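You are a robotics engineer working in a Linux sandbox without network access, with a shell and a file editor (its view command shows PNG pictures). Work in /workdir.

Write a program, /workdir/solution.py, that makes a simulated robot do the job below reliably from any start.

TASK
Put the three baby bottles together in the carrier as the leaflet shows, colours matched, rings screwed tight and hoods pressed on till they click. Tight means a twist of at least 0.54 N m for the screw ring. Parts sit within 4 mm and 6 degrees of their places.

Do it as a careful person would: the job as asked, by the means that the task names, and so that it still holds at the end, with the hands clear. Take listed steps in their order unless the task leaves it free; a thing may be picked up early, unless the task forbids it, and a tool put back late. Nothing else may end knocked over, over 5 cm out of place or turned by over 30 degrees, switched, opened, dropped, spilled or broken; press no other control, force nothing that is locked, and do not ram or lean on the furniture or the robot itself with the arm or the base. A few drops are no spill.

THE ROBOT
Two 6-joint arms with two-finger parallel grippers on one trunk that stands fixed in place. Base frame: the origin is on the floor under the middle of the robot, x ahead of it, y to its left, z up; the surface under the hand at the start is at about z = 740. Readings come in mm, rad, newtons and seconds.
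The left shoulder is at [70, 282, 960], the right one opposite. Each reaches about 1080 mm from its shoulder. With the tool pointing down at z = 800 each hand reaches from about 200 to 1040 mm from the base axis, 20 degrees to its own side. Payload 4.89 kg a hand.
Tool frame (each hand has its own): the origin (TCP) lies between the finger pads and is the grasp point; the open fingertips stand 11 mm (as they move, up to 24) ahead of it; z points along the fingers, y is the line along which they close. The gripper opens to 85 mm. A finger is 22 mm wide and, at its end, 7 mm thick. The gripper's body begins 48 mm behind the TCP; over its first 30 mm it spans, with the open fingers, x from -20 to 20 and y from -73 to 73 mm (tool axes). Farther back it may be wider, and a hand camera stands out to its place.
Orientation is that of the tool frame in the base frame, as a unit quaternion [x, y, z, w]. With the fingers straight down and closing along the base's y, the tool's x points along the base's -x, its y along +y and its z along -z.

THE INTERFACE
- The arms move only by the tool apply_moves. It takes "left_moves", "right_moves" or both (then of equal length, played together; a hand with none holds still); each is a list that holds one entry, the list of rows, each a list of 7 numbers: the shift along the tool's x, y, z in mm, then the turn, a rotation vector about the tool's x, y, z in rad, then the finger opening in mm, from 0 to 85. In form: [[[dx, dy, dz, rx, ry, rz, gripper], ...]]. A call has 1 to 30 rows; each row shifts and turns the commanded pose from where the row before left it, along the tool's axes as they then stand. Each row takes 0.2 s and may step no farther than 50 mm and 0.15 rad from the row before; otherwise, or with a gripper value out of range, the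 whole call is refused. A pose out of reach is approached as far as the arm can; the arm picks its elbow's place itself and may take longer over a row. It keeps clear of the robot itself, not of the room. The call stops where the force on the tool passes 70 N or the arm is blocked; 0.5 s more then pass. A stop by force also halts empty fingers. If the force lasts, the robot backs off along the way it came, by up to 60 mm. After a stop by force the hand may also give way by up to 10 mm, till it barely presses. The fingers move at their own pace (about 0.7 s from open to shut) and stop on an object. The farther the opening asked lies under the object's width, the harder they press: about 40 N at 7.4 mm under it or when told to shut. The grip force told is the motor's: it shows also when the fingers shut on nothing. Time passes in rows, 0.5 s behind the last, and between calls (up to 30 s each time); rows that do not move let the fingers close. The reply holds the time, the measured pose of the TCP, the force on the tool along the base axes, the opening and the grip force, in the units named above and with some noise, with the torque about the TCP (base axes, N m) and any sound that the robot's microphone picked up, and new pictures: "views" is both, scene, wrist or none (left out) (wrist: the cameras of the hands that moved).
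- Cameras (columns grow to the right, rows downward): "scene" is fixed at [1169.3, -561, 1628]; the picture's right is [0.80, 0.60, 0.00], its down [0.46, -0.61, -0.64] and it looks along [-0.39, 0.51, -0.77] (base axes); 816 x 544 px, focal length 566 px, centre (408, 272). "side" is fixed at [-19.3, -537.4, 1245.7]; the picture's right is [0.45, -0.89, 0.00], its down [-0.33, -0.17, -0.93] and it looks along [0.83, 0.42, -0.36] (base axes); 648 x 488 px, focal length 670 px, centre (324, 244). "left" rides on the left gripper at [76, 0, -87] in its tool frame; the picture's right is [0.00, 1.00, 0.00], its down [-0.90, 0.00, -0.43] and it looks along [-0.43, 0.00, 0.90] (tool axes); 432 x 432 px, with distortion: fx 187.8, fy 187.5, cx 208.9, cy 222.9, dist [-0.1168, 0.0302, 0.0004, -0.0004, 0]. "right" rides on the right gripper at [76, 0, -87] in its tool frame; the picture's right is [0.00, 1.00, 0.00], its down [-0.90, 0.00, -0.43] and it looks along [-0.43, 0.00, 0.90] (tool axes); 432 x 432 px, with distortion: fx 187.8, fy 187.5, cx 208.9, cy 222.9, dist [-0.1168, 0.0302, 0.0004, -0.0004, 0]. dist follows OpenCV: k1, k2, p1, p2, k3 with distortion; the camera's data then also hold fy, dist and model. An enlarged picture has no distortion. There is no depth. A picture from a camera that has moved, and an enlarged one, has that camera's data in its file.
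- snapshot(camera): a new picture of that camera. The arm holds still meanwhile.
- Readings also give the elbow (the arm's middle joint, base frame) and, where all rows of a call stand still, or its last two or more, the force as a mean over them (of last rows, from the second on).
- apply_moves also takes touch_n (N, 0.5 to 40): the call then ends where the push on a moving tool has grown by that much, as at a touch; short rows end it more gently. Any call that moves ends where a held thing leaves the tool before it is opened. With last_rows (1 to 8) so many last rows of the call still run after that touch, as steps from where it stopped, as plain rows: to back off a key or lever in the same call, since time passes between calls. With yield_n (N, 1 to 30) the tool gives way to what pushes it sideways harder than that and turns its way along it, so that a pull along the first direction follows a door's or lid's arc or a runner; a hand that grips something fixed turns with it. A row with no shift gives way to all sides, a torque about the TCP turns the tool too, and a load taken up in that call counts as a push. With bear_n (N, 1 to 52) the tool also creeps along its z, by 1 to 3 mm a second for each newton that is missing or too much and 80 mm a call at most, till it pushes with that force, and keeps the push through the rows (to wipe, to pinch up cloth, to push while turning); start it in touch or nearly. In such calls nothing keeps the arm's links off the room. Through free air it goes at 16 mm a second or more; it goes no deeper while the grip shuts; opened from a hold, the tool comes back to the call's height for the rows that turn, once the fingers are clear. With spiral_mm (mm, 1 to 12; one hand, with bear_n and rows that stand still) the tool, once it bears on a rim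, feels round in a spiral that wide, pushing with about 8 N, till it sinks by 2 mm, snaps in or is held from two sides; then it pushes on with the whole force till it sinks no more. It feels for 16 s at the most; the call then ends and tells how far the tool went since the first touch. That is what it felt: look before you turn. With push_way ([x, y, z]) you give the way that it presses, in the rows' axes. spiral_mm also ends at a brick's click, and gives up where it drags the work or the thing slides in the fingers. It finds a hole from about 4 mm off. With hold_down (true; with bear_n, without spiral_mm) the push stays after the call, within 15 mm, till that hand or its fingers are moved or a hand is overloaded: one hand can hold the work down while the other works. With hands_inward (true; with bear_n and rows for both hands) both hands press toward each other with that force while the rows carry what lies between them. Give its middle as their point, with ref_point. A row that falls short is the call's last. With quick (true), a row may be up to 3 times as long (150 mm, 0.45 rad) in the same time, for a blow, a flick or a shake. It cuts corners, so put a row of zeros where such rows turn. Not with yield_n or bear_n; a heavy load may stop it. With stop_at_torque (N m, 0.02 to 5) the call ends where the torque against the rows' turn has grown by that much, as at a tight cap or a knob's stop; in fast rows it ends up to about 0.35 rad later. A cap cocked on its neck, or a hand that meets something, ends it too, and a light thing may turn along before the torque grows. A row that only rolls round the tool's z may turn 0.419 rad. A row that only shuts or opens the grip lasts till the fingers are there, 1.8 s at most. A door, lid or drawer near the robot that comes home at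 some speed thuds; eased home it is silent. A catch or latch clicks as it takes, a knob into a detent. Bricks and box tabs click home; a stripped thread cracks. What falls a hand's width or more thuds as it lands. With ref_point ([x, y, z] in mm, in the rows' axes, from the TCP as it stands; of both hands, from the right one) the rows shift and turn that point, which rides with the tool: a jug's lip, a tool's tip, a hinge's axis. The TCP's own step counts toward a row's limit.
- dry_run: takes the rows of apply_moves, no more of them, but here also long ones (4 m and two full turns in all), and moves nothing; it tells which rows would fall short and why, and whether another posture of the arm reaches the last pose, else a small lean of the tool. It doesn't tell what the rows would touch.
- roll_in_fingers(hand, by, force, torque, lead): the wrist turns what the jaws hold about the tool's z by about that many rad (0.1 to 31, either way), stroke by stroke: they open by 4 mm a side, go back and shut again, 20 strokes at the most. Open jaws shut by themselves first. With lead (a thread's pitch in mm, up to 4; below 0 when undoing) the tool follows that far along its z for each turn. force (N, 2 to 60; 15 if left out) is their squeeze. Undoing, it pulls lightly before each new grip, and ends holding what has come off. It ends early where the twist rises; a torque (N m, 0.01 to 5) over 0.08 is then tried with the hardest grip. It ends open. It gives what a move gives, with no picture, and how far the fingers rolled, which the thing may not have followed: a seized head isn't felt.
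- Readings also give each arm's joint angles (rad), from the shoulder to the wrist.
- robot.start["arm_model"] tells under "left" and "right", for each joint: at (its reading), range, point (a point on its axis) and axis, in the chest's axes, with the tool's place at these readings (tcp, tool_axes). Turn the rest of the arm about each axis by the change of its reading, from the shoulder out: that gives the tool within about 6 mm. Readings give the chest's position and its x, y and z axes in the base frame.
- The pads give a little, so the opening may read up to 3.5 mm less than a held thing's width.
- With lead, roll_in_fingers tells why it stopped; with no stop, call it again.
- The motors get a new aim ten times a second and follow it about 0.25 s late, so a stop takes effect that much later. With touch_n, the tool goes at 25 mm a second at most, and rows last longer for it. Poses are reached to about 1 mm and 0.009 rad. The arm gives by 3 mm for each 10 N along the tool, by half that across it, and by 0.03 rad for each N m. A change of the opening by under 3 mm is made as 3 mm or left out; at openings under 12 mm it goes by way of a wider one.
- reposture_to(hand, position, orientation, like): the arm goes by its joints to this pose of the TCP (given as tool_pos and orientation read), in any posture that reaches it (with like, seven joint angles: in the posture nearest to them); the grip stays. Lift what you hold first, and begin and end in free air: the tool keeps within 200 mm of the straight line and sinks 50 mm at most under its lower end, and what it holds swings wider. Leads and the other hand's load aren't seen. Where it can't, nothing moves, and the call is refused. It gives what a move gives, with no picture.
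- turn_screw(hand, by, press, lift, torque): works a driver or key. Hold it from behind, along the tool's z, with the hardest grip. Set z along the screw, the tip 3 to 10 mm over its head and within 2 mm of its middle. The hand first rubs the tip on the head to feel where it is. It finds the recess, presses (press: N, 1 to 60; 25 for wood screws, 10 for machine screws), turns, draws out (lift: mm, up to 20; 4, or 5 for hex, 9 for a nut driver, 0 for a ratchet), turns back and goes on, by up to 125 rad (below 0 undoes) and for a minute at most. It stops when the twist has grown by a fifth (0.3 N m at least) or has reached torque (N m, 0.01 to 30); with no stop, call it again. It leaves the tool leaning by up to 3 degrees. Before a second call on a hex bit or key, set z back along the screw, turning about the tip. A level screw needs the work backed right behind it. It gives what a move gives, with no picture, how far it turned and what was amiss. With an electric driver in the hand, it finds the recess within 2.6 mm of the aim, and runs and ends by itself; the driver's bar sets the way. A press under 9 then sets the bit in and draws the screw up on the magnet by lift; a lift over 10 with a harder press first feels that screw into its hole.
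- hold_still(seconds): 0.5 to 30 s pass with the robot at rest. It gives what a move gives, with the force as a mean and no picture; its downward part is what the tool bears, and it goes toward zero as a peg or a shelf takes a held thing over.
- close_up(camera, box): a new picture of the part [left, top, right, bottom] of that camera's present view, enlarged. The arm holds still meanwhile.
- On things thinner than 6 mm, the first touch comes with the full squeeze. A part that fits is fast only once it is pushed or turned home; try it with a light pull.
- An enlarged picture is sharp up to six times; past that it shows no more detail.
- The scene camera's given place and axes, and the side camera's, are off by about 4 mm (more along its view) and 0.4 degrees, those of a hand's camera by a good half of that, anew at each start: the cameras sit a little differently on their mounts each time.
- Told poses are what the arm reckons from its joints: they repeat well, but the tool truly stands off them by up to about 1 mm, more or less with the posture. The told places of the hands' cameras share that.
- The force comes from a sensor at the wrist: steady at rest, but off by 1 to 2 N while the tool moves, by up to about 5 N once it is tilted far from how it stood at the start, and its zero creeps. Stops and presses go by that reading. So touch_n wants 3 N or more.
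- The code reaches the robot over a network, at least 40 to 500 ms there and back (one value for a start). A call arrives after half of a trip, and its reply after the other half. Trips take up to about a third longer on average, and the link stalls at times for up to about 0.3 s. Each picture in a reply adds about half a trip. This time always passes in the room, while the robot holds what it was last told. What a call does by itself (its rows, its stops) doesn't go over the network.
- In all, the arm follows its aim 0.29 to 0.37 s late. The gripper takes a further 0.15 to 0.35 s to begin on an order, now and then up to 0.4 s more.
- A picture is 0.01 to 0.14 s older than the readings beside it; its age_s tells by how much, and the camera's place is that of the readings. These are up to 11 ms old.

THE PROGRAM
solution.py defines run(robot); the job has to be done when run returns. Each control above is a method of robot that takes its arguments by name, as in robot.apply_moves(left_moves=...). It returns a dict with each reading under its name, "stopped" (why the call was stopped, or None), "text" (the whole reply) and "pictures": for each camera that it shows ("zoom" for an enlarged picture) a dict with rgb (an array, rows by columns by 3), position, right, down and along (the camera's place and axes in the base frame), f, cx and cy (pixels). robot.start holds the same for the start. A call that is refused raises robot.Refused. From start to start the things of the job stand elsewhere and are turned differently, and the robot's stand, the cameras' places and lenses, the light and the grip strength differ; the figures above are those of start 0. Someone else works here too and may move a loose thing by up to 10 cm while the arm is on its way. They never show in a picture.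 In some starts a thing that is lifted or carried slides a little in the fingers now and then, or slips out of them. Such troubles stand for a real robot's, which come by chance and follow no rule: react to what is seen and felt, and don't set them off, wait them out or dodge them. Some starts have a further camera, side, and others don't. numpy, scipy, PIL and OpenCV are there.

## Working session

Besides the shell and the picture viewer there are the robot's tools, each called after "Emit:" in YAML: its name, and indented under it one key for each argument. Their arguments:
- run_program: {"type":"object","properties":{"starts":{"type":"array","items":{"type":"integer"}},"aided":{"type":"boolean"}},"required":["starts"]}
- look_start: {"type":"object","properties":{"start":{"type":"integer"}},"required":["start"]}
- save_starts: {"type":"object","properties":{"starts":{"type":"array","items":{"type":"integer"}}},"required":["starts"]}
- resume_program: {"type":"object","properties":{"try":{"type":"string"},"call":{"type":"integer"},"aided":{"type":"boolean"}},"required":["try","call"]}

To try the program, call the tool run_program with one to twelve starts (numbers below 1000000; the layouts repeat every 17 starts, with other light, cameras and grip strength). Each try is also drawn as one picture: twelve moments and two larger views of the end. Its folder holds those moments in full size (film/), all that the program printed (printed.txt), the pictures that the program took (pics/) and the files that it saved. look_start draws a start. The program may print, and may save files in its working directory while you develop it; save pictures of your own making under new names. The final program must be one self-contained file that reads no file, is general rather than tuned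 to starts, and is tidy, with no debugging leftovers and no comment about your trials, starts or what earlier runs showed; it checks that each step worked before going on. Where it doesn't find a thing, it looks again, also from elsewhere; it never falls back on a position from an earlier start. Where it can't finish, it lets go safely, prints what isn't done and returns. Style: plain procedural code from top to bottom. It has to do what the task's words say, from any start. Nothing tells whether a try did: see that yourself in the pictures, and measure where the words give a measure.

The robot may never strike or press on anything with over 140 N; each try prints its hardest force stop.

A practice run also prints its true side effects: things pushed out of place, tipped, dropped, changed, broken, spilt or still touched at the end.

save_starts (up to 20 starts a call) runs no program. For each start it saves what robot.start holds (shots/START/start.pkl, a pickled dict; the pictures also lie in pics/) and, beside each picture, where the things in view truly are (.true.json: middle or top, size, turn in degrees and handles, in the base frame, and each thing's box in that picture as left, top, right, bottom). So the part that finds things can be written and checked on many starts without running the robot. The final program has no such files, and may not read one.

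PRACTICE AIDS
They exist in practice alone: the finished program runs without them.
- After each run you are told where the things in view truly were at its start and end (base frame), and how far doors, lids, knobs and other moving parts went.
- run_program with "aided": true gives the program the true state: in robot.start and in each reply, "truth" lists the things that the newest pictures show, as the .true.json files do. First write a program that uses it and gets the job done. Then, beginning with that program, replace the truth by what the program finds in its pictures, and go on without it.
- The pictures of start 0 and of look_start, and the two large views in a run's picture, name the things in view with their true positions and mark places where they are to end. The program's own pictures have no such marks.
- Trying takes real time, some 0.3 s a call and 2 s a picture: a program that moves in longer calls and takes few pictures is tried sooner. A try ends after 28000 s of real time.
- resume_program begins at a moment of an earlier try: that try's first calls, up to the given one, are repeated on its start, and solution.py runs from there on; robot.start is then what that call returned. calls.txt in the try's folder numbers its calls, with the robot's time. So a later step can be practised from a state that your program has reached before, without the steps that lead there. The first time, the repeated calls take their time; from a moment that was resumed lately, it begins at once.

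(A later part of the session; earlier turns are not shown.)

```bash
cd /workdir && ls && ls dev src && wc -l src/*.py && cat src/a_head.py
```

```text
dev
pics
runs
shots
solution.py
src
start0
dev:
a.png
b.png
bench.py
build.sh
clean.py
col.py
e1.py
e2.py
e3.py
e4.py
e5.py
e6.py
e7.py
e8.py
e9.py
ed.py
exp_head.py
geo.py
hooked.py
hooks.py
lib0.py
m0.png
m1.png
m2.png
mk.py
mock.py
mockslip.py
mont.py
orth.py
ov.py
plan.py
plantest.py
reach.py
replay.py
slid.py
sol_016.py
src_v1
src_v2
stat.py
t1.py
t2.py
t3.py
t4.py
t5.py
tab.py
truth.py
v1.py
v2.py

src:
a_head.py
b_see.py
c_move.py
d_plan.py
e_job.py
  105 src/a_head.py
  327 src/b_see.py
  100 src/c_move.py
  474 src/d_plan.py
  485 src/e_job.py
 1491 total
"""Put three baby bottles together in their carrier.

The left hand sets in the bottles, vents and teats; the right hand screws on the rings, while the
left one holds the bottle, and presses on the hoods.  Everything is found with the hand cameras.
Lengths are in mm, forces in N, and headings and tilts in degrees.
"""
from functools import partial
from itertools import product

import cv2
import numpy as np
from scipy.optimize import least_squares
from scipy.spatial.transform import Rotation

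TABLE_Z = 740.0
TABLE_RGB = np.array([0.73, 1.0, 0.84])
UP = np.array([0.0, 0.0, 1.0])
COLOURS = ("pink", "yellow", "blue")
HANDLER = {"bottle": "left", "vent": "left", "teat": "left", "ring": "right", "hood": "right"}
OTHER = {"left": "right", "right": "left"}

# Lowest hue, highest hue and least saturation of each colour, after white balance.
HUES = {
    "pink": (310, 378, 0.10),
    "latex": (18, 62, 0.24),
    "yellow": (40, 75, 0.30),
    "green": (85, 132, 0.26),
    "table": (134, 178, 0.16),
    "blue": (186, 240, 0.14),
}

# The coloured surface of each part as (height above its foot, radius).  Of the clear bottle only
# the band shows, of an upright vent only the head; the carrier's "radius" scales its rectangle.
PROFILES = {
    "bottle": [(56, 26.4), (69.5, 26.3)],
    "vent": [(63.6, 0), (63.6, 10), (67.3, 13.3), (74.3, 13.3), (74.3, 17.3), (77.5, 17.4), (77.5, 10.5),
             (86, 10.3), (87.2, 9.3), (87.2, 0)],
    "teat": [(0, 0), (0, 17.5), (2, 17.5), (2, 14.2), (14.5, 12.8), (19.5, 10.3), (25, 5), (31.8, 5.2),
             (33, 6), (37.3, 4.1), (37.3, 0)],
    "ring": [(0, 0), (0, 24.7), (13.3, 24.7), (13.3, 22), (19, 22), (20.4, 21), (20.4, 0)],
    "hood": [(0, 0), (0, 24.5), (18, 24.3), (34.7, 22.5), (45, 16.1), (45, 0)],
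    "carrier": [(0, 0), (0, 1), (34, 1), (34, 0)],
}
PROFILES["lying vent"] = [(0, 0), (0, 4), (63.6, 4)] + PROFILES["vent"][1:]
CARRIER_HALF = np.array([135.0, 42.0])
WELL_PITCH = 90.0

# The room that each part takes up, as stacked discs (radius, top above its foot).
BULK = {
    "bottle": [(26.5, 78), (17.5, 100)],
    "vent": [(17.5, 78), (10.5, 88)],
    "teat": [(17.5, 3), (14, 20), (6, 39)],
    "ring": [(25, 21)],
    "hood": [(24.5, 46)],
    "carrier": [(0, 34)],
    "rack": [(40, 66)],
}

# Height of each part's foot over the table: as it lies ready, and in the finished bottle.
READY = {"bottle": 0, "vent": 11, "teat": 0, "ring": 0, "hood": 0}
SEATED = {"bottle": 6, "vent": 31, "teat": 109, "ring": 94.5, "hood": 109}

# How far from upright each part comes to rest when it has fallen.
LEANS = {"bottle": [90], "vent": [80], "teat": [110], "ring": [90, 115, 180], "hood": [93, 180]}

# How each part is held.  The part's axis crosses the tool's axis at "depth", the fingertips reach
# "beyond" that and stay "above" its foot; the fingers go from "open" to "shut" and stop at "width".
GRIPS = {
    "bottle": dict(depth=15, beyond=8.6, above=82.6, open=48, shut=25, width=(31, 39), tilts=range(10, 41, 5)),
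    "vent": dict(depth=15, beyond=8.6, above=70, open=46, shut=27, width=(31, 38), tilts=range(20, 56, 5)),
    "teat": dict(depth=16, beyond=8, above=4.2, open=44, shut=14.5, width=(16, 30), tilts=range(0, 41, 5)),
    "ring": dict(depth=13.4, beyond=8, above=4, open=62, shut=40, width=(45, 52), tilts=range(0, 26, 5)),
    "hood": dict(depth=16, beyond=7, above=17, open=64, shut=36, width=(39, 50), tilts=range(0, 36, 5)),
    "body": dict(depth=8, beyond=13, above=38, open=68, shut=40, width=(47, 55), tilts=[58]),
}

SOFT_WIDTH = {"teat": 27.7, "hood": 47.3}  # unsqueezed, where the fingers take them
SLACK = {"bottle": 3, "vent": 9, "teat": 12, "ring": 12, "hood": 7}  # how far over its seat a part may come to bear

THREAD_PITCH = 4.0
TIGHT = 0.72  # N m, with some margin over the twist that counts as tight
WELL_REACH = {"left": 985.0, "right": 872.0}  # how far from its base each arm can work at a well
WRIST_MAX_Y = 420.0  # the wall on the left
NO_WAY = 1000.0  # the cost of a grip that has no room or is out of reach
CARRY_Z = TABLE_Z + 205
LOOK_Z = TABLE_Z + 225

# Places (x, y, heading, tilt) to look from.  The first three also serve to calibrate the camera.
VANTAGES = {
    "left": [(770, 220, 0, 0), (770, 220, -65, 0), (770, 220, 65, 0), (900, 220, 0, 25), (700, 20, -15, 15),
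             (700, 300, 15, 15), (860, 80, -35, 20), (880, 360, 25, 25)],
    "right": [(790, -340, 0, 0), (790, -340, -65, 0), (790, -340, 65, 0), (700, -110, 10, 15), (890, -330, 0, 15),
              (700, -480, -10, 15), (860, -130, 35, 15), (860, -520, -20, 15)],
}
PARKED = {"left": np.array([660.0, 320.0, 1000.0]), "right": np.array([670.0, -400.0, 1000.0])}

# A grid of cells over the table top.
CELL = 4.0
GRID = np.dstack(np.mgrid[560:1200:CELL, -680:560:CELL])

state = {}


class Trouble(Exception):
    """A step did not go as it should."""
```

```bash
cd /workdir && cat src/b_see.py
```

```text
# ---------------------------------------------------------------- geometry

def unit(angle):
    """The level unit vector at this heading."""
    return np.array([np.cos(np.radians(angle)), np.sin(np.radians(angle)), 0.0])


def turn_matrix(rotation_vector):
    return Rotation.from_rotvec(rotation_vector).as_matrix()


def turn_onto(a, b):
    """The rotation vector of the shortest turn from one unit vector to another."""
    axis = np.cross(a, b)
    size = np.linalg.norm(axis)
    return axis * np.arctan2(size, a @ b) / max(size, 1e-9)


def hand_boxes(gap):
    """Corners of boxes that cover the gripper at this opening, in the tool frame."""
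    tip, pad = np.interp(gap, [20, 35, 49, 70, 85], [24, 23.6, 21.4, 16.2, 11]), gap / 2
    finger = [((-11, 11), (pad, pad + 8), (tip - 14, tip)),
              ((-11, 11), (pad, pad + 13), (tip - 44, tip - 14)),
              ((-18, 18), (pad - 4, pad + 28), (tip - 66, tip - 44)),
              ((-20, 20), (0, 70), (-85, -48))]
    boxes = finger + [(x, (-y[1], -y[0]), z) for x, y, z in finger]
    boxes += [((-38, 38), (-38, 38), (-240, -85)), ((-53, -30), (-16, 16), (-121, -83)),
              ((65, 98), (-13, 13), (-114, -82))]
    return np.array([[(x, y, z) for x in xs for y in ys for z in zs] for xs, ys, zs in boxes], float)


def surface_mesh(kind):
    """A grid of points on the part's coloured surface: rows up the profile, columns round it."""
    profile = np.array(PROFILES[kind], float)
    rows = [profile[0]]
    for a, b in zip(profile, profile[1:]):
        rows += list(np.linspace(a, b, int(abs(b[0] - a[0]) / 3.5) + 2)[1:])
    if kind == "carrier":
        corners = CARRIER_HALF * [[1, 1], [-1, 1], [-1, -1], [1, -1], [1, 1]]
        section = np.vstack([np.linspace(a, b, n, endpoint=False)
                             for a, b, n in zip(corners, corners[1:], (30, 14, 30, 14))])
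    else:
        section = np.array([unit(a)[:2] for a in np.arange(0, 360, 7.5)])
    section = np.vstack([section, section[:1]])
    return np.array([np.c_[section * r, np.full(len(section), z)] for z, r in rows])


MESHES = {kind: surface_mesh(kind) for kind in PROFILES}


def axes_of(pose):
    """A pose is the foot's place, a lean as a level rotation vector, and then a turn about the upright."""
    return turn_matrix(UP * pose[5]) @ turn_matrix([pose[3], pose[4], 0.0])


def placed(points, pose):
    """Points of a part in the base frame."""
    return points @ axes_of(pose).T + pose[:3]


def upright(x, y, z, heading=0.0):
    return np.array([x, y, z, 0.0, 0.0, np.radians(heading)])


def lean_of(pose):
    return np.degrees(np.arccos(np.clip(axes_of(pose)[2, 2], -1, 1)))


def has_fallen(pose):
    return lean_of(pose) > 25


def shape_of(kind, pose):
    return "lying vent" if kind == "vent" and has_fallen(pose) else kind


def middle_of(kind, pose):
    """The middle of a part's coloured surface."""
    profile = PROFILES[shape_of(kind, pose)]
    return placed(UP * (profile[0][0] + profile[-1][0]) / 2, pose)


def resting(kind, spot, lean=0.0, heading=0.0):
    """The pose of a part that rests with its middle over a spot and leans toward a heading."""
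    angle = np.radians(lean)
    lowest = min(z * np.cos(angle) - r * np.sin(angle) for z, r in PROFILES[kind] + [(0, 4)])
    pose = np.array([0.0, 0.0, spot[2] - lowest, 0.0, angle, np.radians(heading)])
    pose[:2] = spot[:2] - middle_of(kind, pose)[:2]
    return pose


def doubt_for(kind, pose, shift):
    """How far each number of a pose may be off: a part that stands on the table can only have shifted."""
    if lean_of(pose) < 0.1 and pose[2] == TABLE_Z + READY[kind]:
        return shift, shift, 0, 0, 0, 0
    return shift, shift, 3, 0.07, 0.07, shift / 60


# ---------------------------------------------------------------- pictures

def project(view, points):
    """Pixels of points in the base frame."""
    seen = (points - view["position"]) @ view["axes"]
    x, y = np.moveaxis(seen[..., :2] / np.maximum(seen[..., 2:], 5.0), -1, 0)
    k1, k2, p1, p2, k3 = view["dist"]
    r2 = np.minimum(x * x + y * y, 4.0)
    gain = 1 + r2 * (k1 + r2 * (k2 + r2 * k3))
    x, y = (x * gain + 2 * p1 * x * y + p2 * (r2 + 2 * x * x),
            y * gain + 2 * p2 * x * y + p1 * (r2 + 2 * y * y))
    return np.stack([x, y], -1) * view["focal"] + view["centre"]


def point_at_height(view, pixel, z):
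    """Where the ray through a pixel meets the level z."""
    plain = (np.array(pixel, float) - view["centre"]) / view["focal"]
    plain = cv2.undistortPoints(plain.reshape(1, 1, 2), np.eye(3), view["dist"]).ravel()
    ray = view["axes"] @ np.append(plain, 1.0)
    return view["position"] + ray * (z - view["position"][2]) / min(ray[2], -1e-3)


def sample(image, pixels, outside=0.0):
    """Values of an image at pixels of any array shape."""
    flat = np.clip(pixels, -1e4, 1e4).reshape(-1, pixels.shape[-2], 2).astype(np.float32)
    values = cv2.remap(image.astype(np.float32), flat, None, cv2.INTER_LINEAR, borderValue=outside)
    return values.reshape(pixels.shape[:-1] + image.shape[2:])


def fill_hull(mask, pixels):
    hull = cv2.convexHull(np.clip(pixels, -2e3, 2e3).reshape(-1, 2).astype(np.float32))
    cv2.fillConvexPoly(mask, np.round(hull * 8).astype(np.int32), 1, shift=3)


def remounted(view, mount):
    """The view with its camera shifted and turned on the hand by the six numbers of mount."""
    tool = view["tool"][1]
    return dict(view, position=view["told"][0] + tool @ mount[:3],
                axes=turn_matrix(tool @ mount[3:]) @ view["told"][1])


def make_view(hand, picture, tool, gap):
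    """A picture with its corrected camera, balanced colours and the part that the hand hides."""
    rgb = cv2.GaussianBlur(picture["rgb"].astype(np.float32) / 255, (0, 0), 0.6)
    if hand not in state["gains"]:
        hsv = cv2.cvtColor(rgb, cv2.COLOR_RGB2HSV)
        table = rgb[(abs(hsv[..., 0] - 150) < 25) & (hsv[..., 1] > 0.17) & (hsv[..., 2] > 0.12)]
        state["gains"][hand] = TABLE_RGB / np.median(table / table[:, 1:2], axis=0)
    rgb = (rgb * state["gains"][hand]).astype(np.float32)
    view = {"rgb": rgb, "hsv": cv2.cvtColor(rgb, cv2.COLOR_RGB2HSV),
            "told": (np.array(picture["position"], float),
                     np.array([picture["right"], picture["down"], picture["along"]], float).T),
            "focal": np.array([picture["f"], picture.get("fy", picture["f"])], float),
            "centre": np.array([picture["cx"], picture["cy"]], float),
            "dist": np.array(picture.get("dist", np.zeros(5)), float),
            "tool": tool, "masks": {}}
    view = remounted(view, state["mount"][hand])
    view["hidden"] = np.zeros(rgb.shape[:2], np.uint8)
    for box in hand_boxes(gap)[:9]:
        box = box + 1.5 * np.sign(box - box.mean(axis=0))
        fill_hull(view["hidden"], project(view, box @ tool[1].T + tool[0]))
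    return view


def colour_mask(view, colour):
    """How much each pixel has the colour, from 0 to 1."""
    if colour not in view["masks"]:
        hue, saturation, value = np.moveaxis(view["hsv"], -1, 0)
        if colour == "white":
            mask = (saturation < 0.13) & (value > 0.25)
        else:
            low, high, least = HUES[colour]
            mask = ((hue - low) % 360 < high - low) & (saturation > least) & (value > 0.07)
        view["masks"][colour] = cv2.GaussianBlur(mask.astype(np.float32), (0, 0), 0.8)
    return view["masks"][colour]


def outline(view, kind, pose):
    """The part's points on its outline in the picture, their outward normals, and its mask."""
    mesh = MESHES[shape_of(kind, pose)]
    grid = project(view, placed(mesh, pose))
    quads = np.stack([grid[:-1, :-1], grid[:-1, 1:], grid[1:, 1:], grid[1:, :-1]], axis=2)
    a, b = quads[:, :, 2] - quads[:, :, 0], quads[:, :, 3] - quads[:, :, 1]
    facing = a[..., 0] * b[..., 1] < a[..., 1] * b[..., 0]
    mask = np.zeros(view["hidden"].shape, np.uint8)
    for quad in np.round(np.clip(quads[facing], -2e3, 2e3) * 8).astype(np.int32):
        cv2.fillConvexPoly(mask, quad, 1, shift=3)
    stacked = np.pad(facing, ((1, 1), (0, 0)))
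    corners = [mesh[:-1, :-1], mesh[:-1, 1:], mesh[1:, 1:], mesh[1:, :-1]]
    neighbours = [stacked[:-2], np.roll(facing, -1, 1), stacked[2:], np.roll(facing, 1, 1)]
    points, sides = [], []
    for k, neighbour in enumerate(neighbours):
        rim = facing & ~neighbour
        points.append((corners[k] + corners[(k + 1) % 4])[rim] / 2)
        sides.append((quads[:, :, (k + 1) % 4] - quads[:, :, k])[rim])
    points, sides = np.vstack(points), np.vstack(sides)
    length = np.linalg.norm(sides, axis=1)
    normals = sides[:, ::-1] * [-1, 1] / np.maximum(length, 1e-6)[:, None]
    if len(points) == 0:
        return points, normals, mask
    beyond = project(view, placed(points, pose)) + 2.0 * normals
    outer = (length > 0.2) & (sample(mask, beyond) < 0.5)
    return points[outer], normals[outer], mask


def find_edges(view, thing, pose, span):
    """For each outline point in sight, the nearest edge of the thing's colour within span mm."""
    points, normals, mask = outline(view, thing["kind"], pose)
    if len(points) < 8:
        return None
    world = placed(points, pose)
    pixels = project(view, world)
    scale = ((world - view["position"]) @ view["axes"][:, 2]) / view["focal"][0]
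    steps = np.linspace(-1, 1, 41) * np.clip(span / np.median(scale), 2.0, 80.0)
    lines = pixels[:, None] + steps[:, None] * normals[:, None]
    colour = sample(colour_mask(view, thing["colour"]), lines) - 0.5
    hidden = sample(view["hidden"], lines, outside=1.0) > 0.1
    falls = (colour[:, :-1] > 0) & (colour[:, 1:] <= 0) & ~hidden[:, :-1] & ~hidden[:, 1:]
    where = steps[:-1] + np.diff(steps) * colour[:, :-1] / np.maximum(-np.diff(colour), 1e-6)
    where = np.where(falls, where, np.inf)
    offset = np.take_along_axis(where, abs(where).argmin(axis=1)[:, None], 1)[:, 0]
    found = np.isfinite(offset)
    if np.count_nonzero(found) < 8:
        return None
    normals, pixels = normals[found], pixels[found] + offset[found, None] * normals[found]
    fine = np.linspace(-1, 1, 13) * np.clip(0.9 / np.median(scale), 1.5, 4.0)
    slope = np.diff(sample(view["rgb"], pixels[:, None] + fine[:, None] * normals[:, None]), axis=1)
    weight = np.sum(slope ** 2, axis=2) ** 1.5 + 1e-12
    pixels = pixels + normals * (weight @ (fine[1:] + fine[:-1]) / 2 / weight.sum(axis=1))[:, None]
    return {"points": points[found], "normals": normals, "scale": scale[found], "pixels": pixels,
            "in_sight": np.count_nonzero(~hidden[:, 20]), "all": len(points), "mask": mask}


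def edge_misfit(view, edges, pose):
    """How far the outline lies from the edges that were found, in mm."""
    apart = project(view, placed(edges["points"], pose)) - edges["pixels"]
    return np.sum(apart * edges["normals"], axis=1) * edges["scale"]


def softened(misfit, width):
    """Residuals for least squares in which a few far ones count little."""
    return np.sign(misfit) * np.sqrt(np.log1p((misfit / width) ** 2))


def fit_pose(view, thing, guess, doubt, spans=(12, 6, 3, 1.5)):
    """Fit the thing's outline to the picture; doubt tells how far each number of the pose may be off,
    or lists the likely changes of the pose.

    Returns the pose and the share of the outline in sight that lies on an edge.
    """
    doubt = np.array(doubt, float)
    basis = doubt.T if doubt.ndim == 2 else np.diag(doubt)[:, doubt > 0]
    change = np.zeros(basis.shape[1])
    for span in spans:
        edges = find_edges(view, thing, guess + basis @ change, span)
        if edges is None:
            return guess, 0.0
        change = least_squares(
            lambda c: np.append(softened(edge_misfit(view, edges, guess + basis @ c), span / 3), c),
            change, method="lm", xtol=1e-3, ftol=1e-3).x
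    pose = guess + basis @ change
    close = abs(edge_misfit(view, edges, pose)) < np.maximum(0.9, 1.1 * edges["scale"])
    support = np.count_nonzero(close) / max(edges["in_sight"], 0.4 * edges["all"])
    inside = (edges["mask"] > 0) & (view["hidden"] == 0)
    filled = colour_mask(view, thing["colour"])[inside].mean() if inside.any() else 0.0
    return pose, support * min(1.0, filled / 0.6)


def patches(view, colour, height, least):
    """The middle pixels of the nearby patches of a colour, of at least this many mm2 if they are at this height."""
    mask = (colour_mask(view, colour) > 0.5) & (view["hidden"] == 0)
    _, _, stats, centres = cv2.connectedComponentsWithStats(mask.astype(np.uint8))
    found = []
    for area, centre in zip(stats[1:, cv2.CC_STAT_AREA], centres[1:]):
        sight = point_at_height(view, centre, height) - view["position"]
        size = area * (sight @ view["axes"][:, 2] / view["focal"][0]) ** 2
        if least < size < 9000 and np.linalg.norm(sight) < 400:
            found.append(centre)
    return found


def fit_patch(view, thing, pixel, floor, lean=0.0, heading=0.0):
    """Fit the thing, resting on a floor with this lean, to the patch at a pixel.  Returns pose and support."""
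    kind = thing["kind"]
    pose = resting(kind, UP * floor, lean, heading)
    middle, axis = middle_of(kind, pose), axes_of(pose)[:, 2]
    spot = point_at_height(view, pixel, middle[2])
    if kind == "bottle":
        inward = np.cross(np.cross(axis, spot - view["position"]), axis)
        inward *= 19 / np.linalg.norm(inward)
        spot = point_at_height(view, pixel, middle[2] - inward[2]) + inward
    pose[:2] += (spot - middle)[:2]
    return fit_pose(view, thing, pose, doubt_for(kind, pose, 25), (18, 12, 6, 3, 1.5) if lean else (12, 6, 3, 1.5))


def body_missing(view, kind, pose):
    """The share of bare table where a bottle's clear body would be; it tells the foot's end from the neck's."""
    if kind != "bottle":
        return 0.0
    body = np.array([21 * unit(angle) + UP * z for angle in range(0, 360, 20) for z in range(4, 50, 5)])
    return sample(colour_mask(view, "table"), project(view, placed(body, pose))).mean()


def ground_map(view, mask, z, outside=0.0):
    """A mask of the picture laid onto the table's grid at height z."""
    points = np.dstack([GRID, np.full(GRID.shape[:2], z)])
    values = sample(np.where(view["hidden"] > 0, outside, mask), project(view, points), outside)
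    return np.where((points - view["position"]) @ view["axes"][:, 2] > 50, values, outside)


def in_carrier_frame(points, pose):
    return (points[..., :2] - pose[:2]) @ axes_of(pose)[:2, :2]


def detect_carrier(view):
    """The carrier in a picture, as (support, pose): a white oblong with table round it."""
    white = ground_map(view, colour_mask(view, "white") - 0.5, TABLE_Z + 30).astype(np.float32)
    patch = np.dstack(np.mgrid[-45:46, -45:46]) * CELL
    best = []
    for heading in range(-175, 0, 5):
        excess = np.max(abs(in_carrier_frame(patch, upright(0, 0, 0, heading))) - CARRIER_HALF, axis=-1)
        inside, around = excess < 0, (excess > 8) & (excess < 24)
        score = cv2.filter2D(white, -1, (inside / inside.sum() - around / around.sum()).astype(np.float32))
        best.append((score.max(), upright(*GRID.reshape(-1, 2)[score.argmax()], TABLE_Z, heading)))
    guess = max(best, key=lambda item: item[0])[1]
    return fit_pose(view, {"kind": "carrier", "colour": "white"}, guess, (30, 30, 0, 0, 0, 0.3),
                    (20, 12, 6, 3, 2))[::-1]
```

```bash
cd /workdir && cat src/c_move.py src/d_plan.py | head -c 29000
```

```text
# ---------------------------------------------------------------- moving

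def call(name, **arguments):
    """Use a control of the robot and keep the newest value of every reading."""
    try:
        reply = getattr(state["robot"], name)(**arguments)
    except state["robot"].Refused as refusal:
        raise Trouble(f"the robot refused {name}: {refusal}") from refusal
    state["reply"] = {**state["reply"], **reply}
    state["heard"] += "".join(line for line in state["reply"]["text"].splitlines() if "heard" in line)
    return state["reply"]


def reading(hand, name):
    return state["reply"][hand + "_" + name]


def tool_pose(hand):
    return np.array(reading(hand, "tool_pos"), float), Rotation.from_quat(reading(hand, "orientation")).as_matrix()


def orientation(heading, tilt=0.0):
    """Fingers down and closing across the heading, then swung forward by the tilt."""
    return Rotation.from_euler("ZY", [heading, -tilt], degrees=True).as_matrix() @ np.diag([-1.0, 1.0, -1.0])


def play(hand, poses, **options):
    """Step the hand through poses, one row each, from the first one on.  Returns why it stopped, or None."""
    rows = [[*(a.T @ (q - p)), *Rotation.from_matrix(a.T @ b).as_rotvec(), state["opening"][hand]]
            for (p, a), (q, b) in zip(poses, poses[1:])]
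    for first in range(0, len(rows), 30):
        moves = {hand + "_moves": [np.array(rows[first:first + 30], float).tolist()]}
        stopped = call("apply_moves", **moves, **options)["stopped"]
        if stopped:
            return stopped
    return None


def leg(start, goal, pace=1.0):
    """The poses of a straight, eased way to a (position, orientation) goal."""
    shift, turn = goal[0] - start[0], Rotation.from_matrix(start[1].T @ goal[1]).as_rotvec()
    count = int(max(np.linalg.norm(shift) / 30, np.linalg.norm(turn) / 0.09) / pace) + 2
    shares = (1 - np.cos(np.linspace(0, np.pi, count + 1)[1:])) / 2
    return [(start[0] + share * shift, start[1] @ turn_matrix(share * turn)) for share in shares]


def travel(hand, *goals, pace=1.0):
    """Go through the goals, as many of them in one call as it takes."""
    poses = [tool_pose(hand)]
    for goal in goals:
        more = leg(poses[-1], goal, pace)
        if len(poses) > 1 and len(poses) + len(more) > 30:
            stopped = play(hand, poses)
            if stopped:
                return stopped
            poses = poses[-1:]
        poses += more
    return play(hand, poses + poses[-1:])


def feel_down(hand, position, axes, step=5.0):
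    """Line up over a pose and go down to it, or until something is touched.  Returns whether it was."""
    start = tool_pose(hand)
    heights = np.linspace(start[0][2], position[2], int(np.ceil(abs(start[0][2] - position[2]) / step)) + 1)
    down = [(np.append(position[:2], z), axes) for z in heights]
    return play(hand, [start] + leg(start, down[0], pace=0.2) + down[1:], touch_n=5.0) is not None


def bear_down(hand, force):
    """Options for a call in which the hand pushes straight down with a force."""
    return dict(bear_n=force, push_way=(tool_pose(hand)[1].T @ -UP).tolist())


def rise(hand, distance, opening=None):
    """Go straight up; if an opening is given, first open the fingers that far, and off what they grip."""
    start = tool_pose(hand)
    if opening:
        gripping = reading(hand, "grasp_force") > 1.0
        state["opening"][hand] = min(max(opening, gripping * reading(hand, "finger_gap") + 8), 85)
    play(hand, [start] * (3 if opening else 1) + leg(start, (start[0] + UP * distance, start[1])))


def twisted(start, centre, angle, step):
    """The poses of a clockwise turn about the upright line through centre that follows the thread."""
    poses = []
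    for turned in np.linspace(0, angle, int(np.ceil(abs(angle) / step)) + 1):
        turn = turn_matrix(-UP * turned)
        poses.append((centre + turn @ (start[0] - centre) - UP * THREAD_PITCH * turned / (2 * np.pi), turn @ start[1]))
    return poses


def set_fingers(hand, opening):
    """Open or shut the fingers and return their gap.  A soft part that gives way can end a call early."""
    state["opening"][hand] = opening
    for _ in range(3):
        if not play(hand, [tool_pose(hand)] * 3):
            break
    return reading(hand, "finger_gap")


# ---------------------------------------------------------------- reach and clearance

def arm_base(hand):
    return np.array(state["robot"].start["arm_model"][hand]["point"][0]) + state["reply"]["chest position"]


def outward(hand, position):
    """The heading from the arm's base to a place."""
    out = position[:3] - arm_base(hand)
    return np.degrees(np.arctan2(out[1], out[0]))


def posture(hand, position, axes):
    """With the tool at this pose: how much reach is left, how far the wrist is rolled, and where its joints are."""
    base, wrist = arm_base(hand), position - 242 * axes[:, 2]
    aside = np.degrees(np.arcsin(min(1.0, 134 / np.linalg.norm((wrist - base)[:2]))))
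    normal = unit(outward(hand, wrist) + (aside if hand == "left" else -aside) + 90)
    link = np.cross(axes[:, 2], normal)
    knee = wrist - 100 * link / np.linalg.norm(link)
    forearm_end = knee - normal * ((knee - base) @ normal)
    spare = min(817 - np.linalg.norm(forearm_end - base), WRIST_MAX_Y - wrist[1])
    return spare, np.degrees(np.arctan2(-link @ axes[:, 1], -link @ axes[:, 0])), np.array([wrist, knee, forearm_end])


def hand_points(gap):
    """Points all through the hand, in the tool frame."""
    points = []
    for box in hand_boxes(gap):
        spans = [np.linspace(a, b, int((b - a) / (14 if b - a < 75 else 26)) + 2)
                 for a, b in zip(box.min(axis=0), box.max(axis=0))]
        points.append(np.stack(np.meshgrid(*spans), -1).reshape(-1, 3))
    return np.vstack(points)


def arm_points(hand, points, position, axes):
    """The hand's points and the undersides of the wrist's joints, with the tool at this pose."""
    underside = np.array([45 * unit(angle) - 45 * UP for angle in range(0, 360, 45)] + [-60 * UP])
    joints = posture(hand, position, axes)[2]
    return np.vstack([points @ axes.T + position, (joints[:, None] + underside).reshape(-1, 3)])


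def side_distance(points, kind, pose):
    """Level distance of points from a part's foot, or from the carrier's rectangle."""
    if kind == "carrier":
        return np.linalg.norm(np.maximum(abs(in_carrier_frame(points, pose)) - CARRIER_HALF, 0), axis=-1)
    return np.linalg.norm(points[..., :2] - pose[:2], axis=-1)


def columns(kind, pose):
    """Upright cylinders (place, radius, top) that cover a thing."""
    if lean_of(pose) < 8:
        return [(pose, radius, pose[2] + top) for radius, top in BULK[kind]]
    lean, found = np.radians(lean_of(pose)), []
    for height in np.linspace(10, BULK[kind][-1][1] - 10, 4):
        radius, place = next(r for r, top in BULK[kind] if top > height - 8), placed(UP * height, pose)
        found.append((place, radius + 2, place[2] + radius * np.sin(lean) + 10 * abs(np.cos(lean))))
    return found


def obstacles(apart_from=None):
    return [(thing["kind"], *column) for thing in state["things"]
            if thing["pose"] is not None and thing is not apart_from
            for column in columns(thing["kind"], thing["pose"])]


def gaps_to(found, points):
    """For each obstacle: how far the points are beside it, and how far above it."""
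    beside = [side_distance(points, kind, place) - radius for kind, place, radius, _ in found]
    above = [points[..., 2] - top for _, _, _, top in found]
    return np.reshape(beside, (-1, *points.shape[:-1])), np.reshape(above, (-1, *points.shape[:-1]))


def clearances(found, points):
    """How far the points stay from each obstacle, and from the table."""
    return np.append(np.maximum(*gaps_to(found, points)).min(axis=1), points[:, 2].min() - TABLE_Z)


def grip_pose(grip, pose, heading, tilt):
    """The tool's pose when it holds a part that has this pose; heading and tilt count in the part's frame."""
    axes, angle = axes_of(pose) @ orientation(heading, tilt), np.radians(tilt)
    point = placed(UP * (grip["above"] + grip["beyond"] * np.cos(angle) + 11 * abs(np.sin(angle))), pose)
    fingertips = point[2] - abs(axes[2]) @ [11, grip["open"] / 2 + 8, grip["beyond"]]
    return point - grip["depth"] * axes[:, 2] + UP * np.clip(TABLE_Z + 3.5 - fingertips, 0, 6), axes


def best_heading(hand, grip, pose, tilt, thing, headings=None):
    """(cost, heading) of the roomiest way to hold a thing when it has this pose."""
    if headings is None:
        headings = np.arange(-180, 180, 6) if has_fallen(pose) else outward(hand, pose) + np.arange(-90, 91, 6)
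    points, found, options = hand_points(grip["open"]), obstacles(thing), [(2 * NO_WAY, 0.0)]
    for heading in headings:
        position, axes = grip_pose(grip, pose, heading, tilt)
        slant = np.degrees(np.arccos(np.clip(-axes[2, 2], -1, 1)))
        if slant > 66 or abs(axes[2, 1]) > 0.45:
            continue
        spare, roll, _ = posture(hand, np.append(position[:2], max(position[2], CARRY_Z)), axes)
        clear = clearances(found, arm_points(hand, points, position, axes))
        cost = 0.3 * np.sum(np.maximum(0, 14 - clear) ** 2) + 0.03 * max(0, 40 - spare) ** 2
        cost += 0.1 * abs(roll) + 0.3 * slant + 60 * abs(axes[2, 1])
        cost += 60 * sum(np.trace(axes.T @ failed) > 2.8 for failed in thing["failed"])
        options.append((min(cost, NO_WAY / 4) + NO_WAY * (spare < 6 or abs(roll) > 160 or clear.min() < 1.5), heading))
    return min(options)


def plan_grip(hand, thing, goal):
    """(cost, heading, tilt) for taking a thing so that it can be set down in the goal's pose."""
    grip, options = GRIPS[thing["kind"]], []
    if has_fallen(goal):
        tilts = (135, -135) if lean_of(thing["pose"]) > 140 else (90, -90, 120, -120)
    else:
        tilts = range(30, 56, 5) if has_fallen(thing["pose"]) else grip["tilts"]
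    for tilt in tilts:
        cost, heading = best_heading(hand, grip, thing["pose"], tilt, thing)
        options.append((cost + best_heading(hand, grip, goal, tilt, thing)[0], heading, tilt))
    return min(options)


def held_pose(hand):
    """The pose of what the hand holds."""
    (position, axes), (foot, axis) = tool_pose(hand), state["held"][hand]["in_hand"]
    return np.append(position + axes @ foot, turn_onto(UP, axes @ axis))


def note_in_hand(hand, thing, pose):
    position, axes = tool_pose(hand)
    thing["in_hand"] = axes.T @ (pose[:3] - position), axes.T @ axes_of(pose)[:, 2]
    thing["pose"], state["held"][hand] = None, thing


def safe_height(hand, position, axes):
    """How high the tool must be for the hand and its load to pass over everything on the way to a pose."""
    origin, first = tool_pose(hand)
    points, thing = hand_points(state["opening"][hand]), state["held"][hand]
    if thing:
        radius, length = BULK[thing["kind"]][0][0], BULK[thing["kind"]][-1][1]
        hull = np.array([radius * unit(angle) + UP * z for angle in range(0, 360, 45) for z in (0, length / 2, length)])
        points = np.vstack([points, (placed(hull, held_pose(hand)) - origin) @ first])
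    turn, found, height = Rotation.from_matrix(first.T @ axes).as_rotvec(), obstacles(), 0.0
    for share in np.linspace(0, 1, int(np.linalg.norm(position - origin) / 20 + np.linalg.norm(turn) * 6) + 2):
        spot = np.append(origin[:2] + share * (position - origin)[:2], TABLE_Z)
        cloud = arm_points(hand, points, spot, first @ turn_matrix(share * turn))
        beside, above = gaps_to(found, cloud)
        height = max(height, TABLE_Z + 11 - np.min(above[beside < 18], initial=cloud[:, 2].min() - TABLE_Z - 9))
    return height


def pass_over(hand, position, axes):
    """Go up as far as is needed, across, and down to a pose."""
    origin, first = tool_pose(hand)
    height = safe_height(hand, position, axes)
    goals = [(np.append(origin[:2], height), first)] if height > origin[2] + 2 else []
    goals += [(np.append(position[:2], height), axes)] if height > position[2] + 2 else []
    stopped = travel(hand, *goals, (position, axes), pace=0.8 if state["held"][hand] else 1.0)
    if stopped and state["held"][hand] and reading(hand, "grasp_force") < 1.0:
        lose_load(hand)
    if stopped:
        raise Trouble(f"the {hand} hand was stopped on its way")
    if np.linalg.norm(tool_pose(hand)[0] - position) > 6 or np.trace(tool_pose(hand)[1].T @ axes) < 2.99:
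        raise Trouble(f"the {hand} hand fell short of its goal")


def move_over(hand, position, axes):
    """Go to a pose by a way that leads over everything and does not roll the wrist past its stop."""
    origin, first = tool_pose(hand)
    rolls = [posture(hand, *pose)[1] for pose in [(origin, first)] + leg((origin, first), (position, axes))]
    if abs(np.unwrap(rolls, period=360)).max() > 166:
        halfway = np.append((origin + position)[:2] / 2, max(origin[2], position[2], CARRY_Z))
        pass_over(hand, halfway, orientation(outward(hand, halfway) + (rolls[0] + rolls[-1]) / 2))
    pass_over(hand, position, axes)


def park(hand):
    if np.linalg.norm(tool_pose(hand)[0] - PARKED[hand]) > 10:
        move_over(hand, PARKED[hand], orientation(0))


# ---------------------------------------------------------------- finding things

def things(kind, colour=None):
    return [thing for thing in state["things"] if thing["kind"] == kind and colour in (None, thing["colour"])]


def name_of(thing):
    return f"{thing['colour']} {thing['kind']}"


def loose_parts():
    """The parts that are neither built in nor held."""
    return [thing for thing in state["things"] if thing["kind"] in HANDLER and not thing["seat"]
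            and all(thing is not load for load in state["held"].values())]


def lose(thing, near):
    """Note that a part has to be looked for, and that it may be any way up."""
    thing["pose"], thing["lost_at"] = None, near[:3].copy()


def lose_load(hand):
    thing = state["held"][hand]
    lose(thing, held_pose(hand))
    state["held"][hand] = None
    rise(hand, 10, GRIPS[thing["kind"]]["open"])
    raise Trouble(f"the {name_of(thing)} slipped out of the fingers")


def wide_view(hand):
    picture = call("snapshot", camera=hand)["pictures"][hand]
    state["wide"][hand] = make_view(hand, picture, tool_pose(hand), reading(hand, "finger_gap"))
    return state["wide"][hand]


def close_view(hand, kind, pose):
    """An enlarged picture of the place where a part has this pose."""
    wide, tool = state["wide"][hand], tool_pose(hand)
    carried = tool[1] @ wide["tool"][1].T
    now = dict(wide, position=tool[0] + carried @ (wide["position"] - wide["tool"][0]), axes=carried @ wide["axes"])
    radius = 58.0 if shape_of(kind, pose) == "lying vent" else 42.0
    pixels = project(now, middle_of(kind, pose) + radius * np.vstack([now["axes"].T, -now["axes"].T]))
    size = np.array(wide["hidden"].shape[::-1])
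    centre, half = np.clip(pixels.mean(axis=0), 0, size), max(np.ptp(pixels, axis=0).max() / 2, 16)
    box = np.clip([centre - half, centre + half], 0, size).astype(int).ravel().tolist()
    picture = call("close_up", camera=hand, box=box)["pictures"]["zoom"]
    return make_view(hand, picture, tool, reading(hand, "finger_gap"))


def without(view, parts):
    """The view with the patches that these (kind, pose) parts cover left out of account."""
    hidden = view["hidden"].copy()
    for kind, pose in parts:
        if pose is not None and (middle_of(kind, pose) - view["position"]) @ view["axes"][:, 2] > 50:
            hidden |= cv2.dilate(outline(view, kind, pose)[2], np.ones((7, 7), np.uint8))
    return dict(view, hidden=hidden)


def look_alikes(thing):
    """(kind, pose) of the other parts that have this one's colour."""
    return [(other["kind"], other["pose"]) for other in state["things"]
            if other is not thing and other["colour"] == thing["colour"] and other["kind"] in HANDLER]


def view_of(hand, thing, pose):
    """A close view of a thing, without other things that are in the hand or have its colour."""
    load = state["held"][hand]
    in_hand = [(load["kind"], held_pose(hand))] if load and load is not thing else []
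    return without(close_view(hand, thing["kind"], pose), in_hand + look_alikes(thing))


def look_at(hand, thing, pose, doubt):
    """Fit a thing near a pose in a new close view.  Returns its pose and the support for it."""
    return fit_pose(view_of(hand, thing, pose), thing, pose, doubt)


def grip_view(hand, thing, pose):
    """A close view of the part between the fingers, in which a soft part's outline is squeezed as the part is."""
    view, across, kind = view_of(hand, thing, pose), tool_pose(hand)[1][:, 1], thing["kind"]
    squeeze = np.clip(1 - reading(hand, "finger_gap") / SOFT_WIDTH[kind], 0, 0.36) if kind in SOFT_WIDTH else 0.0
    return dict(view, axes=(np.eye(3) - squeeze * np.outer(across, across)) @ view["axes"])


def looks_hollow(view, kind, pose):
    """Whether the middle of the part's top is dark, as a ring's is and a hood's is not.  None if it is hidden."""
    value = view["hsv"][..., 2]
    top = project(view, placed(np.array([6 * unit(a) + UP * PROFILES[kind][-1][0] for a in range(0, 360, 40)]), pose))
    if sample(view["hidden"], top, outside=1.0).mean() > 0.3:
        return None
    return np.median(sample(value, top)) < 0.58 * np.percentile(value[outline(view, kind, pose)[2] > 0], 80)


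def is_gone(view, thing):
    """Whether bare table shows where a part is thought to be."""
    sight = middle_of(thing["kind"], thing["pose"]) - view["position"]
    if sight @ view["axes"][:, 2] < 0.7 * np.linalg.norm(sight) or np.linalg.norm(sight) > 400:
        return False
    inside = outline(view, thing["kind"], thing["pose"])[2] > 0
    return np.sum(colour_mask(view, "table")[inside & (view["hidden"] == 0)]) > 0.6 * np.sum(inside) > 10


def note_standing(hand, view, group, recheck):
    """Note where like parts stand ready in a wide picture.  Returns the close views that it took of them."""
    kind, sightings = group[0]["kind"], []
    view, floor = without(view, [other for other in look_alikes(group[0]) if other[0] != kind]), TABLE_Z + READY[kind]

    def unlikeness(thing, pose):
        if thing["pose"] is None:
            return 30.0
        return min(np.linalg.norm(thing["pose"][:2] - pose[:2]), 31.0 if thing["colour"] in COLOURS else np.inf)

    for pixel in patches(view, group[0]["colour"], middle_of(kind, upright(0, 0, floor))[2], 100):
        pose, support = fit_patch(view, group[0], pixel, floor)
        thing = min(group, key=lambda t: unlikeness(t, pose))
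        if support < 0.45 or not (0 if recheck else 8) <= unlikeness(thing, pose) <= 31:
            continue
        close = close_view(hand, kind, pose)
        fitted, support = fit_pose(close, thing, pose, (15, 15, 2 * recheck, 0, 0, 0))
        if support > 0.75 and (kind not in ("ring", "hood") or looks_hollow(close, kind, fitted) == (kind == "ring")):
            thing["pose"] = upright(*fitted[:2], floor)
            sightings.append((thing, close, find_edges(close, thing, fitted, 1.5), fitted))
    return sightings


def ways_to_rest(view, kind, pixel):
    """The (floor, lean, heading) in which a lost part could make the patch at this pixel."""
    carrier = things("carrier")[0]["pose"]

    def over_carrier(height):
        spot = point_at_height(view, pixel, TABLE_Z + height)
        return carrier is not None and side_distance(spot, "carrier", carrier) < 15

    top = BULK["carrier"][0][1]
    fallen = [(lean, heading) for lean in LEANS[kind] for heading in range(0, 360, 30 if lean < 180 else 360)]
    ways = [(READY[kind], 0, 0)] + [(0, *way) for way in fallen]
    if over_carrier(top + 25):
        ways += [(top, 0, 0)] + [(top, *way) for way in fallen]
    if over_carrier(SEATED[kind] + middle_of(kind, np.zeros(6))[2]):
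        ways += [(SEATED[kind] + 3, 0, 0)] + list(product([SEATED[kind]], (18, 36), range(0, 360, 60)))
    return [(TABLE_Z + floor, lean, heading) for floor, lean, heading in ways]


def note_lost(hand, view, thing):
    """Look for a lost part, any way up, among the patches of its colour that no other part accounts for."""
    kind, view, found = thing["kind"], without(view, look_alikes(thing)), []

    def merit(fit):
        return fit[1] - body_missing(view, kind, fit[0]) - 0.04 * (doubt_for(kind, fit[0], 1)[2] > 0)

    for pixel in patches(view, thing["colour"], TABLE_Z + 30, 250):
        fits = [fit_patch(view, thing, pixel, *way) for way in ways_to_rest(view, kind, pixel)]
        fits = sorted(fits, key=merit, reverse=True)[:7]
        if fits[0][1] > 0.45:
            close = view_of(hand, thing, fits[0][0])
            found += [fit_pose(close, thing, pose, doubt_for(kind, pose, 8)) for pose, _ in fits]
    if found and max(map(merit, found)) > 0.66:
        thing["pose"], thing["lost_at"] = max(found, key=merit)[0], None


def take_stock(hand, recheck=False):
    """Bring the places of the loose parts and of the bare table up to date, from a wide picture.

    Returns the close views that it took of standing parts; with recheck, also of known ones.
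    """
    view, groups, odd = wide_view(hand), {}, [thing for thing in state["things"] if thing["seat"]]
    state["bare"] |= ground_map(view, colour_mask(view, "table"), TABLE_Z) > 0.5
    for thing in loose_parts():
        if thing["pose"] is not None and is_gone(view, thing):
            lose(thing, thing["pose"])
        if thing["pose"] is not None and doubt_for(thing["kind"], thing["pose"], 1)[2]:
            odd.append(thing)
        elif thing["lost_at"] is None:
            groups.setdefault(name_of(thing), []).append(thing)
    plain = without(view, [(thing["kind"], thing["pose"]) for thing in odd])
    sightings = [seen for group in groups.values() for seen in note_standing(hand, plain, group, recheck)]
    for thing in loose_parts():
        if thing["lost_at"] is not None:
            note_lost(hand, view, thing)
    return sightings


def calibrate(hand):
    """Work out how the camera sits on the hand, from the same parts seen at three headings."""
    sightings = []
    for x, y, heading, tilt in VANTAGES[hand][:3]:
        move_over(hand, np.array([x, y, LOOK_Z - 20]), orientation(heading, tilt))
        sightings += take_stock(hand, recheck=True)
    sightings = [(thing, view, edges) for thing, view, edges, pose in sightings if edges and thing["kind"] != "vent"
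                 and thing["pose"] is not None and np.linalg.norm(pose[:2] - thing["pose"][:2]) < 15]
    seen = list({id(thing): thing for thing, _, _ in sightings}.values())
    if len(sightings) < len(seen) + 3:
        raise Trouble(f"the {hand} camera sees too little to be calibrated")
    doubt = np.repeat([2.5, 0.004], 3)

    def poses(numbers):
        return {id(t): t["pose"] + upright(*shift, 0) for t, shift in zip(seen, numbers[6:].reshape(-1, 2))}

    def residuals(numbers):
        now = poses(numbers)
        misfit = [edge_misfit(remounted(view, numbers[:6] * doubt), edges, now[id(thing)])
                  for thing, view, edges in sightings]
        return np.append(softened(np.concatenate(misfit), 0.6), numbers[:6])

    best = least_squares(residuals, np.zeros(6 + 2 * len(seen)), method="lm").x
    state["mount"][hand], fitted = best[:6] * doubt, poses(best)
    for thing in seen:
        thing["pose"] = fitted[id(thing)]


def look_around(hand, wanted):
    """Look from one vantage after another, the most promising first, while wanted() lists things."""
    vantages = list(VANTAGES[hand])
    while vantages and wanted():
        near = next((t["lost_at"] for t in wanted() if t["lost_at"] is not None), tool_pose(hand)[0])
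        x, y, heading, tilt = vantage = min(vantages, key=lambda v: np.hypot(v[0] - near[0], v[1] - near[1]))
        vantages.remove(vantage)
        move_over(hand, np.array([x, y, LOOK_Z]), orientation(heading, tilt))
        take_stock(hand)


def account_for(needed=()):
    """Look for the parts that have gone astray, first with the camera on their side and then with the other.

    A part that was not found before is looked for again only if it is among the needed ones.
    """
    def wanted():
        return [thing for thing in loose_parts() if thing["pose"] is None
                and (not thing["given_up"] or any(thing is part for part in needed))]

    for hand in sorted(PARKED, key=lambda hand: all(HANDLER[thing["kind"]] != hand for thing in wanted())):
        if wanted():
            park(OTHER[hand])
            look_around(hand, wanted)
    for thing in wanted():
        thing["given_up"] = True


def note_carrier(pose):
    """Give the carrier a new pose, and with it everything that stands in it."""
    carrier = things("carrier")[0]
    for thing in state["things"]:
        if thing["seat"]:
            thing["pose"][:2] = placed(np.append(in_carrier_frame(thing["pose"], carrier["pose"]), 0), pose)[:2]
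    carrier["pose"] = pose


def read_tags(view, pose):
    """Note which well has which colour, if all three tags on the carrier's front can be read."""
    wells = {}
    for along in (-WELL_PITCH, 0.0, WELL_PITCH):
        patch = np.array([(along + dx, -CARRIER_HALF[1], 17 + dz) for dx in (-10, 0, 10) for dz in (-3, 0, 3)])
        for colour in COLOURS:
            if sample(colour_mask(view, colour), project(view, placed(patch, pose))).mean() > 0.5:
                wells[colour] = along
    if len(set(wells.values())) == 3:
        state["wells"] = wells


def find_carrier(hand):
    """Find the carrier and its tags, looking from its front."""
    side = 1 if hand == "left" else -1
    for x, y, heading in ((680, -70, 0), (650, 0, -20), (740, -140, -10), (780, -70, -30), (620, -70, 0)):
        move_over(hand, np.array([x, y, LOOK_Z]), orientation(heading * side, 15))
        support, pose = detect_carrier(wide_view(hand))
        if support > 0.55:
            note_carrier(pose)
            if not state["wells"]:
                read_tags(state["wide"][hand], pose)
        if not state["held"][hand]:
            take_stock(hand)
        if support > 0.55 and state["wells"]:
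            return
    raise Trouble("the carrier or its colour tags cannot be seen")


def refit_carrier(hand):
    """Measure the carrier from where the hand is; if it is not where it stood, look for it."""
    carrier = things("carrier")[0]
    pose, support = fit_pose(wide_view(hand), carrier, carrier["pose"], (15, 15, 0, 0, 0, 0.1), (12, 6, 3, 2))
    if support < 0.5:
        find_carrier(hand)
        raise Trouble("the carrier was not where it had stood")
    note_carrier(pose)


def refit_bottle(hand, colour):
    """Measure a bottle that stands in the carrier; if it is not where it stood, look for the carrier."""
    bottle = things("bottle", colour)[0]
    pose, support = look_at(hand, bottle, bottle["pose"], (15, 15, 0, 0, 0, 0))
    if support < 0.55:
        find_carrier(hand)
        raise Trouble(f"the {colour} bottle was not where it had stood")
    shift = pose[:2] - bottle["pose"][:2]
    for thing in state["things"]:
        if thing["seat"] == colour:
            thing["pose"][:2] += shift
```

```bash
cd /workdir && cat src/c_move.py src/d_plan.py | tail -c +29001
```

```text
(no output)
```

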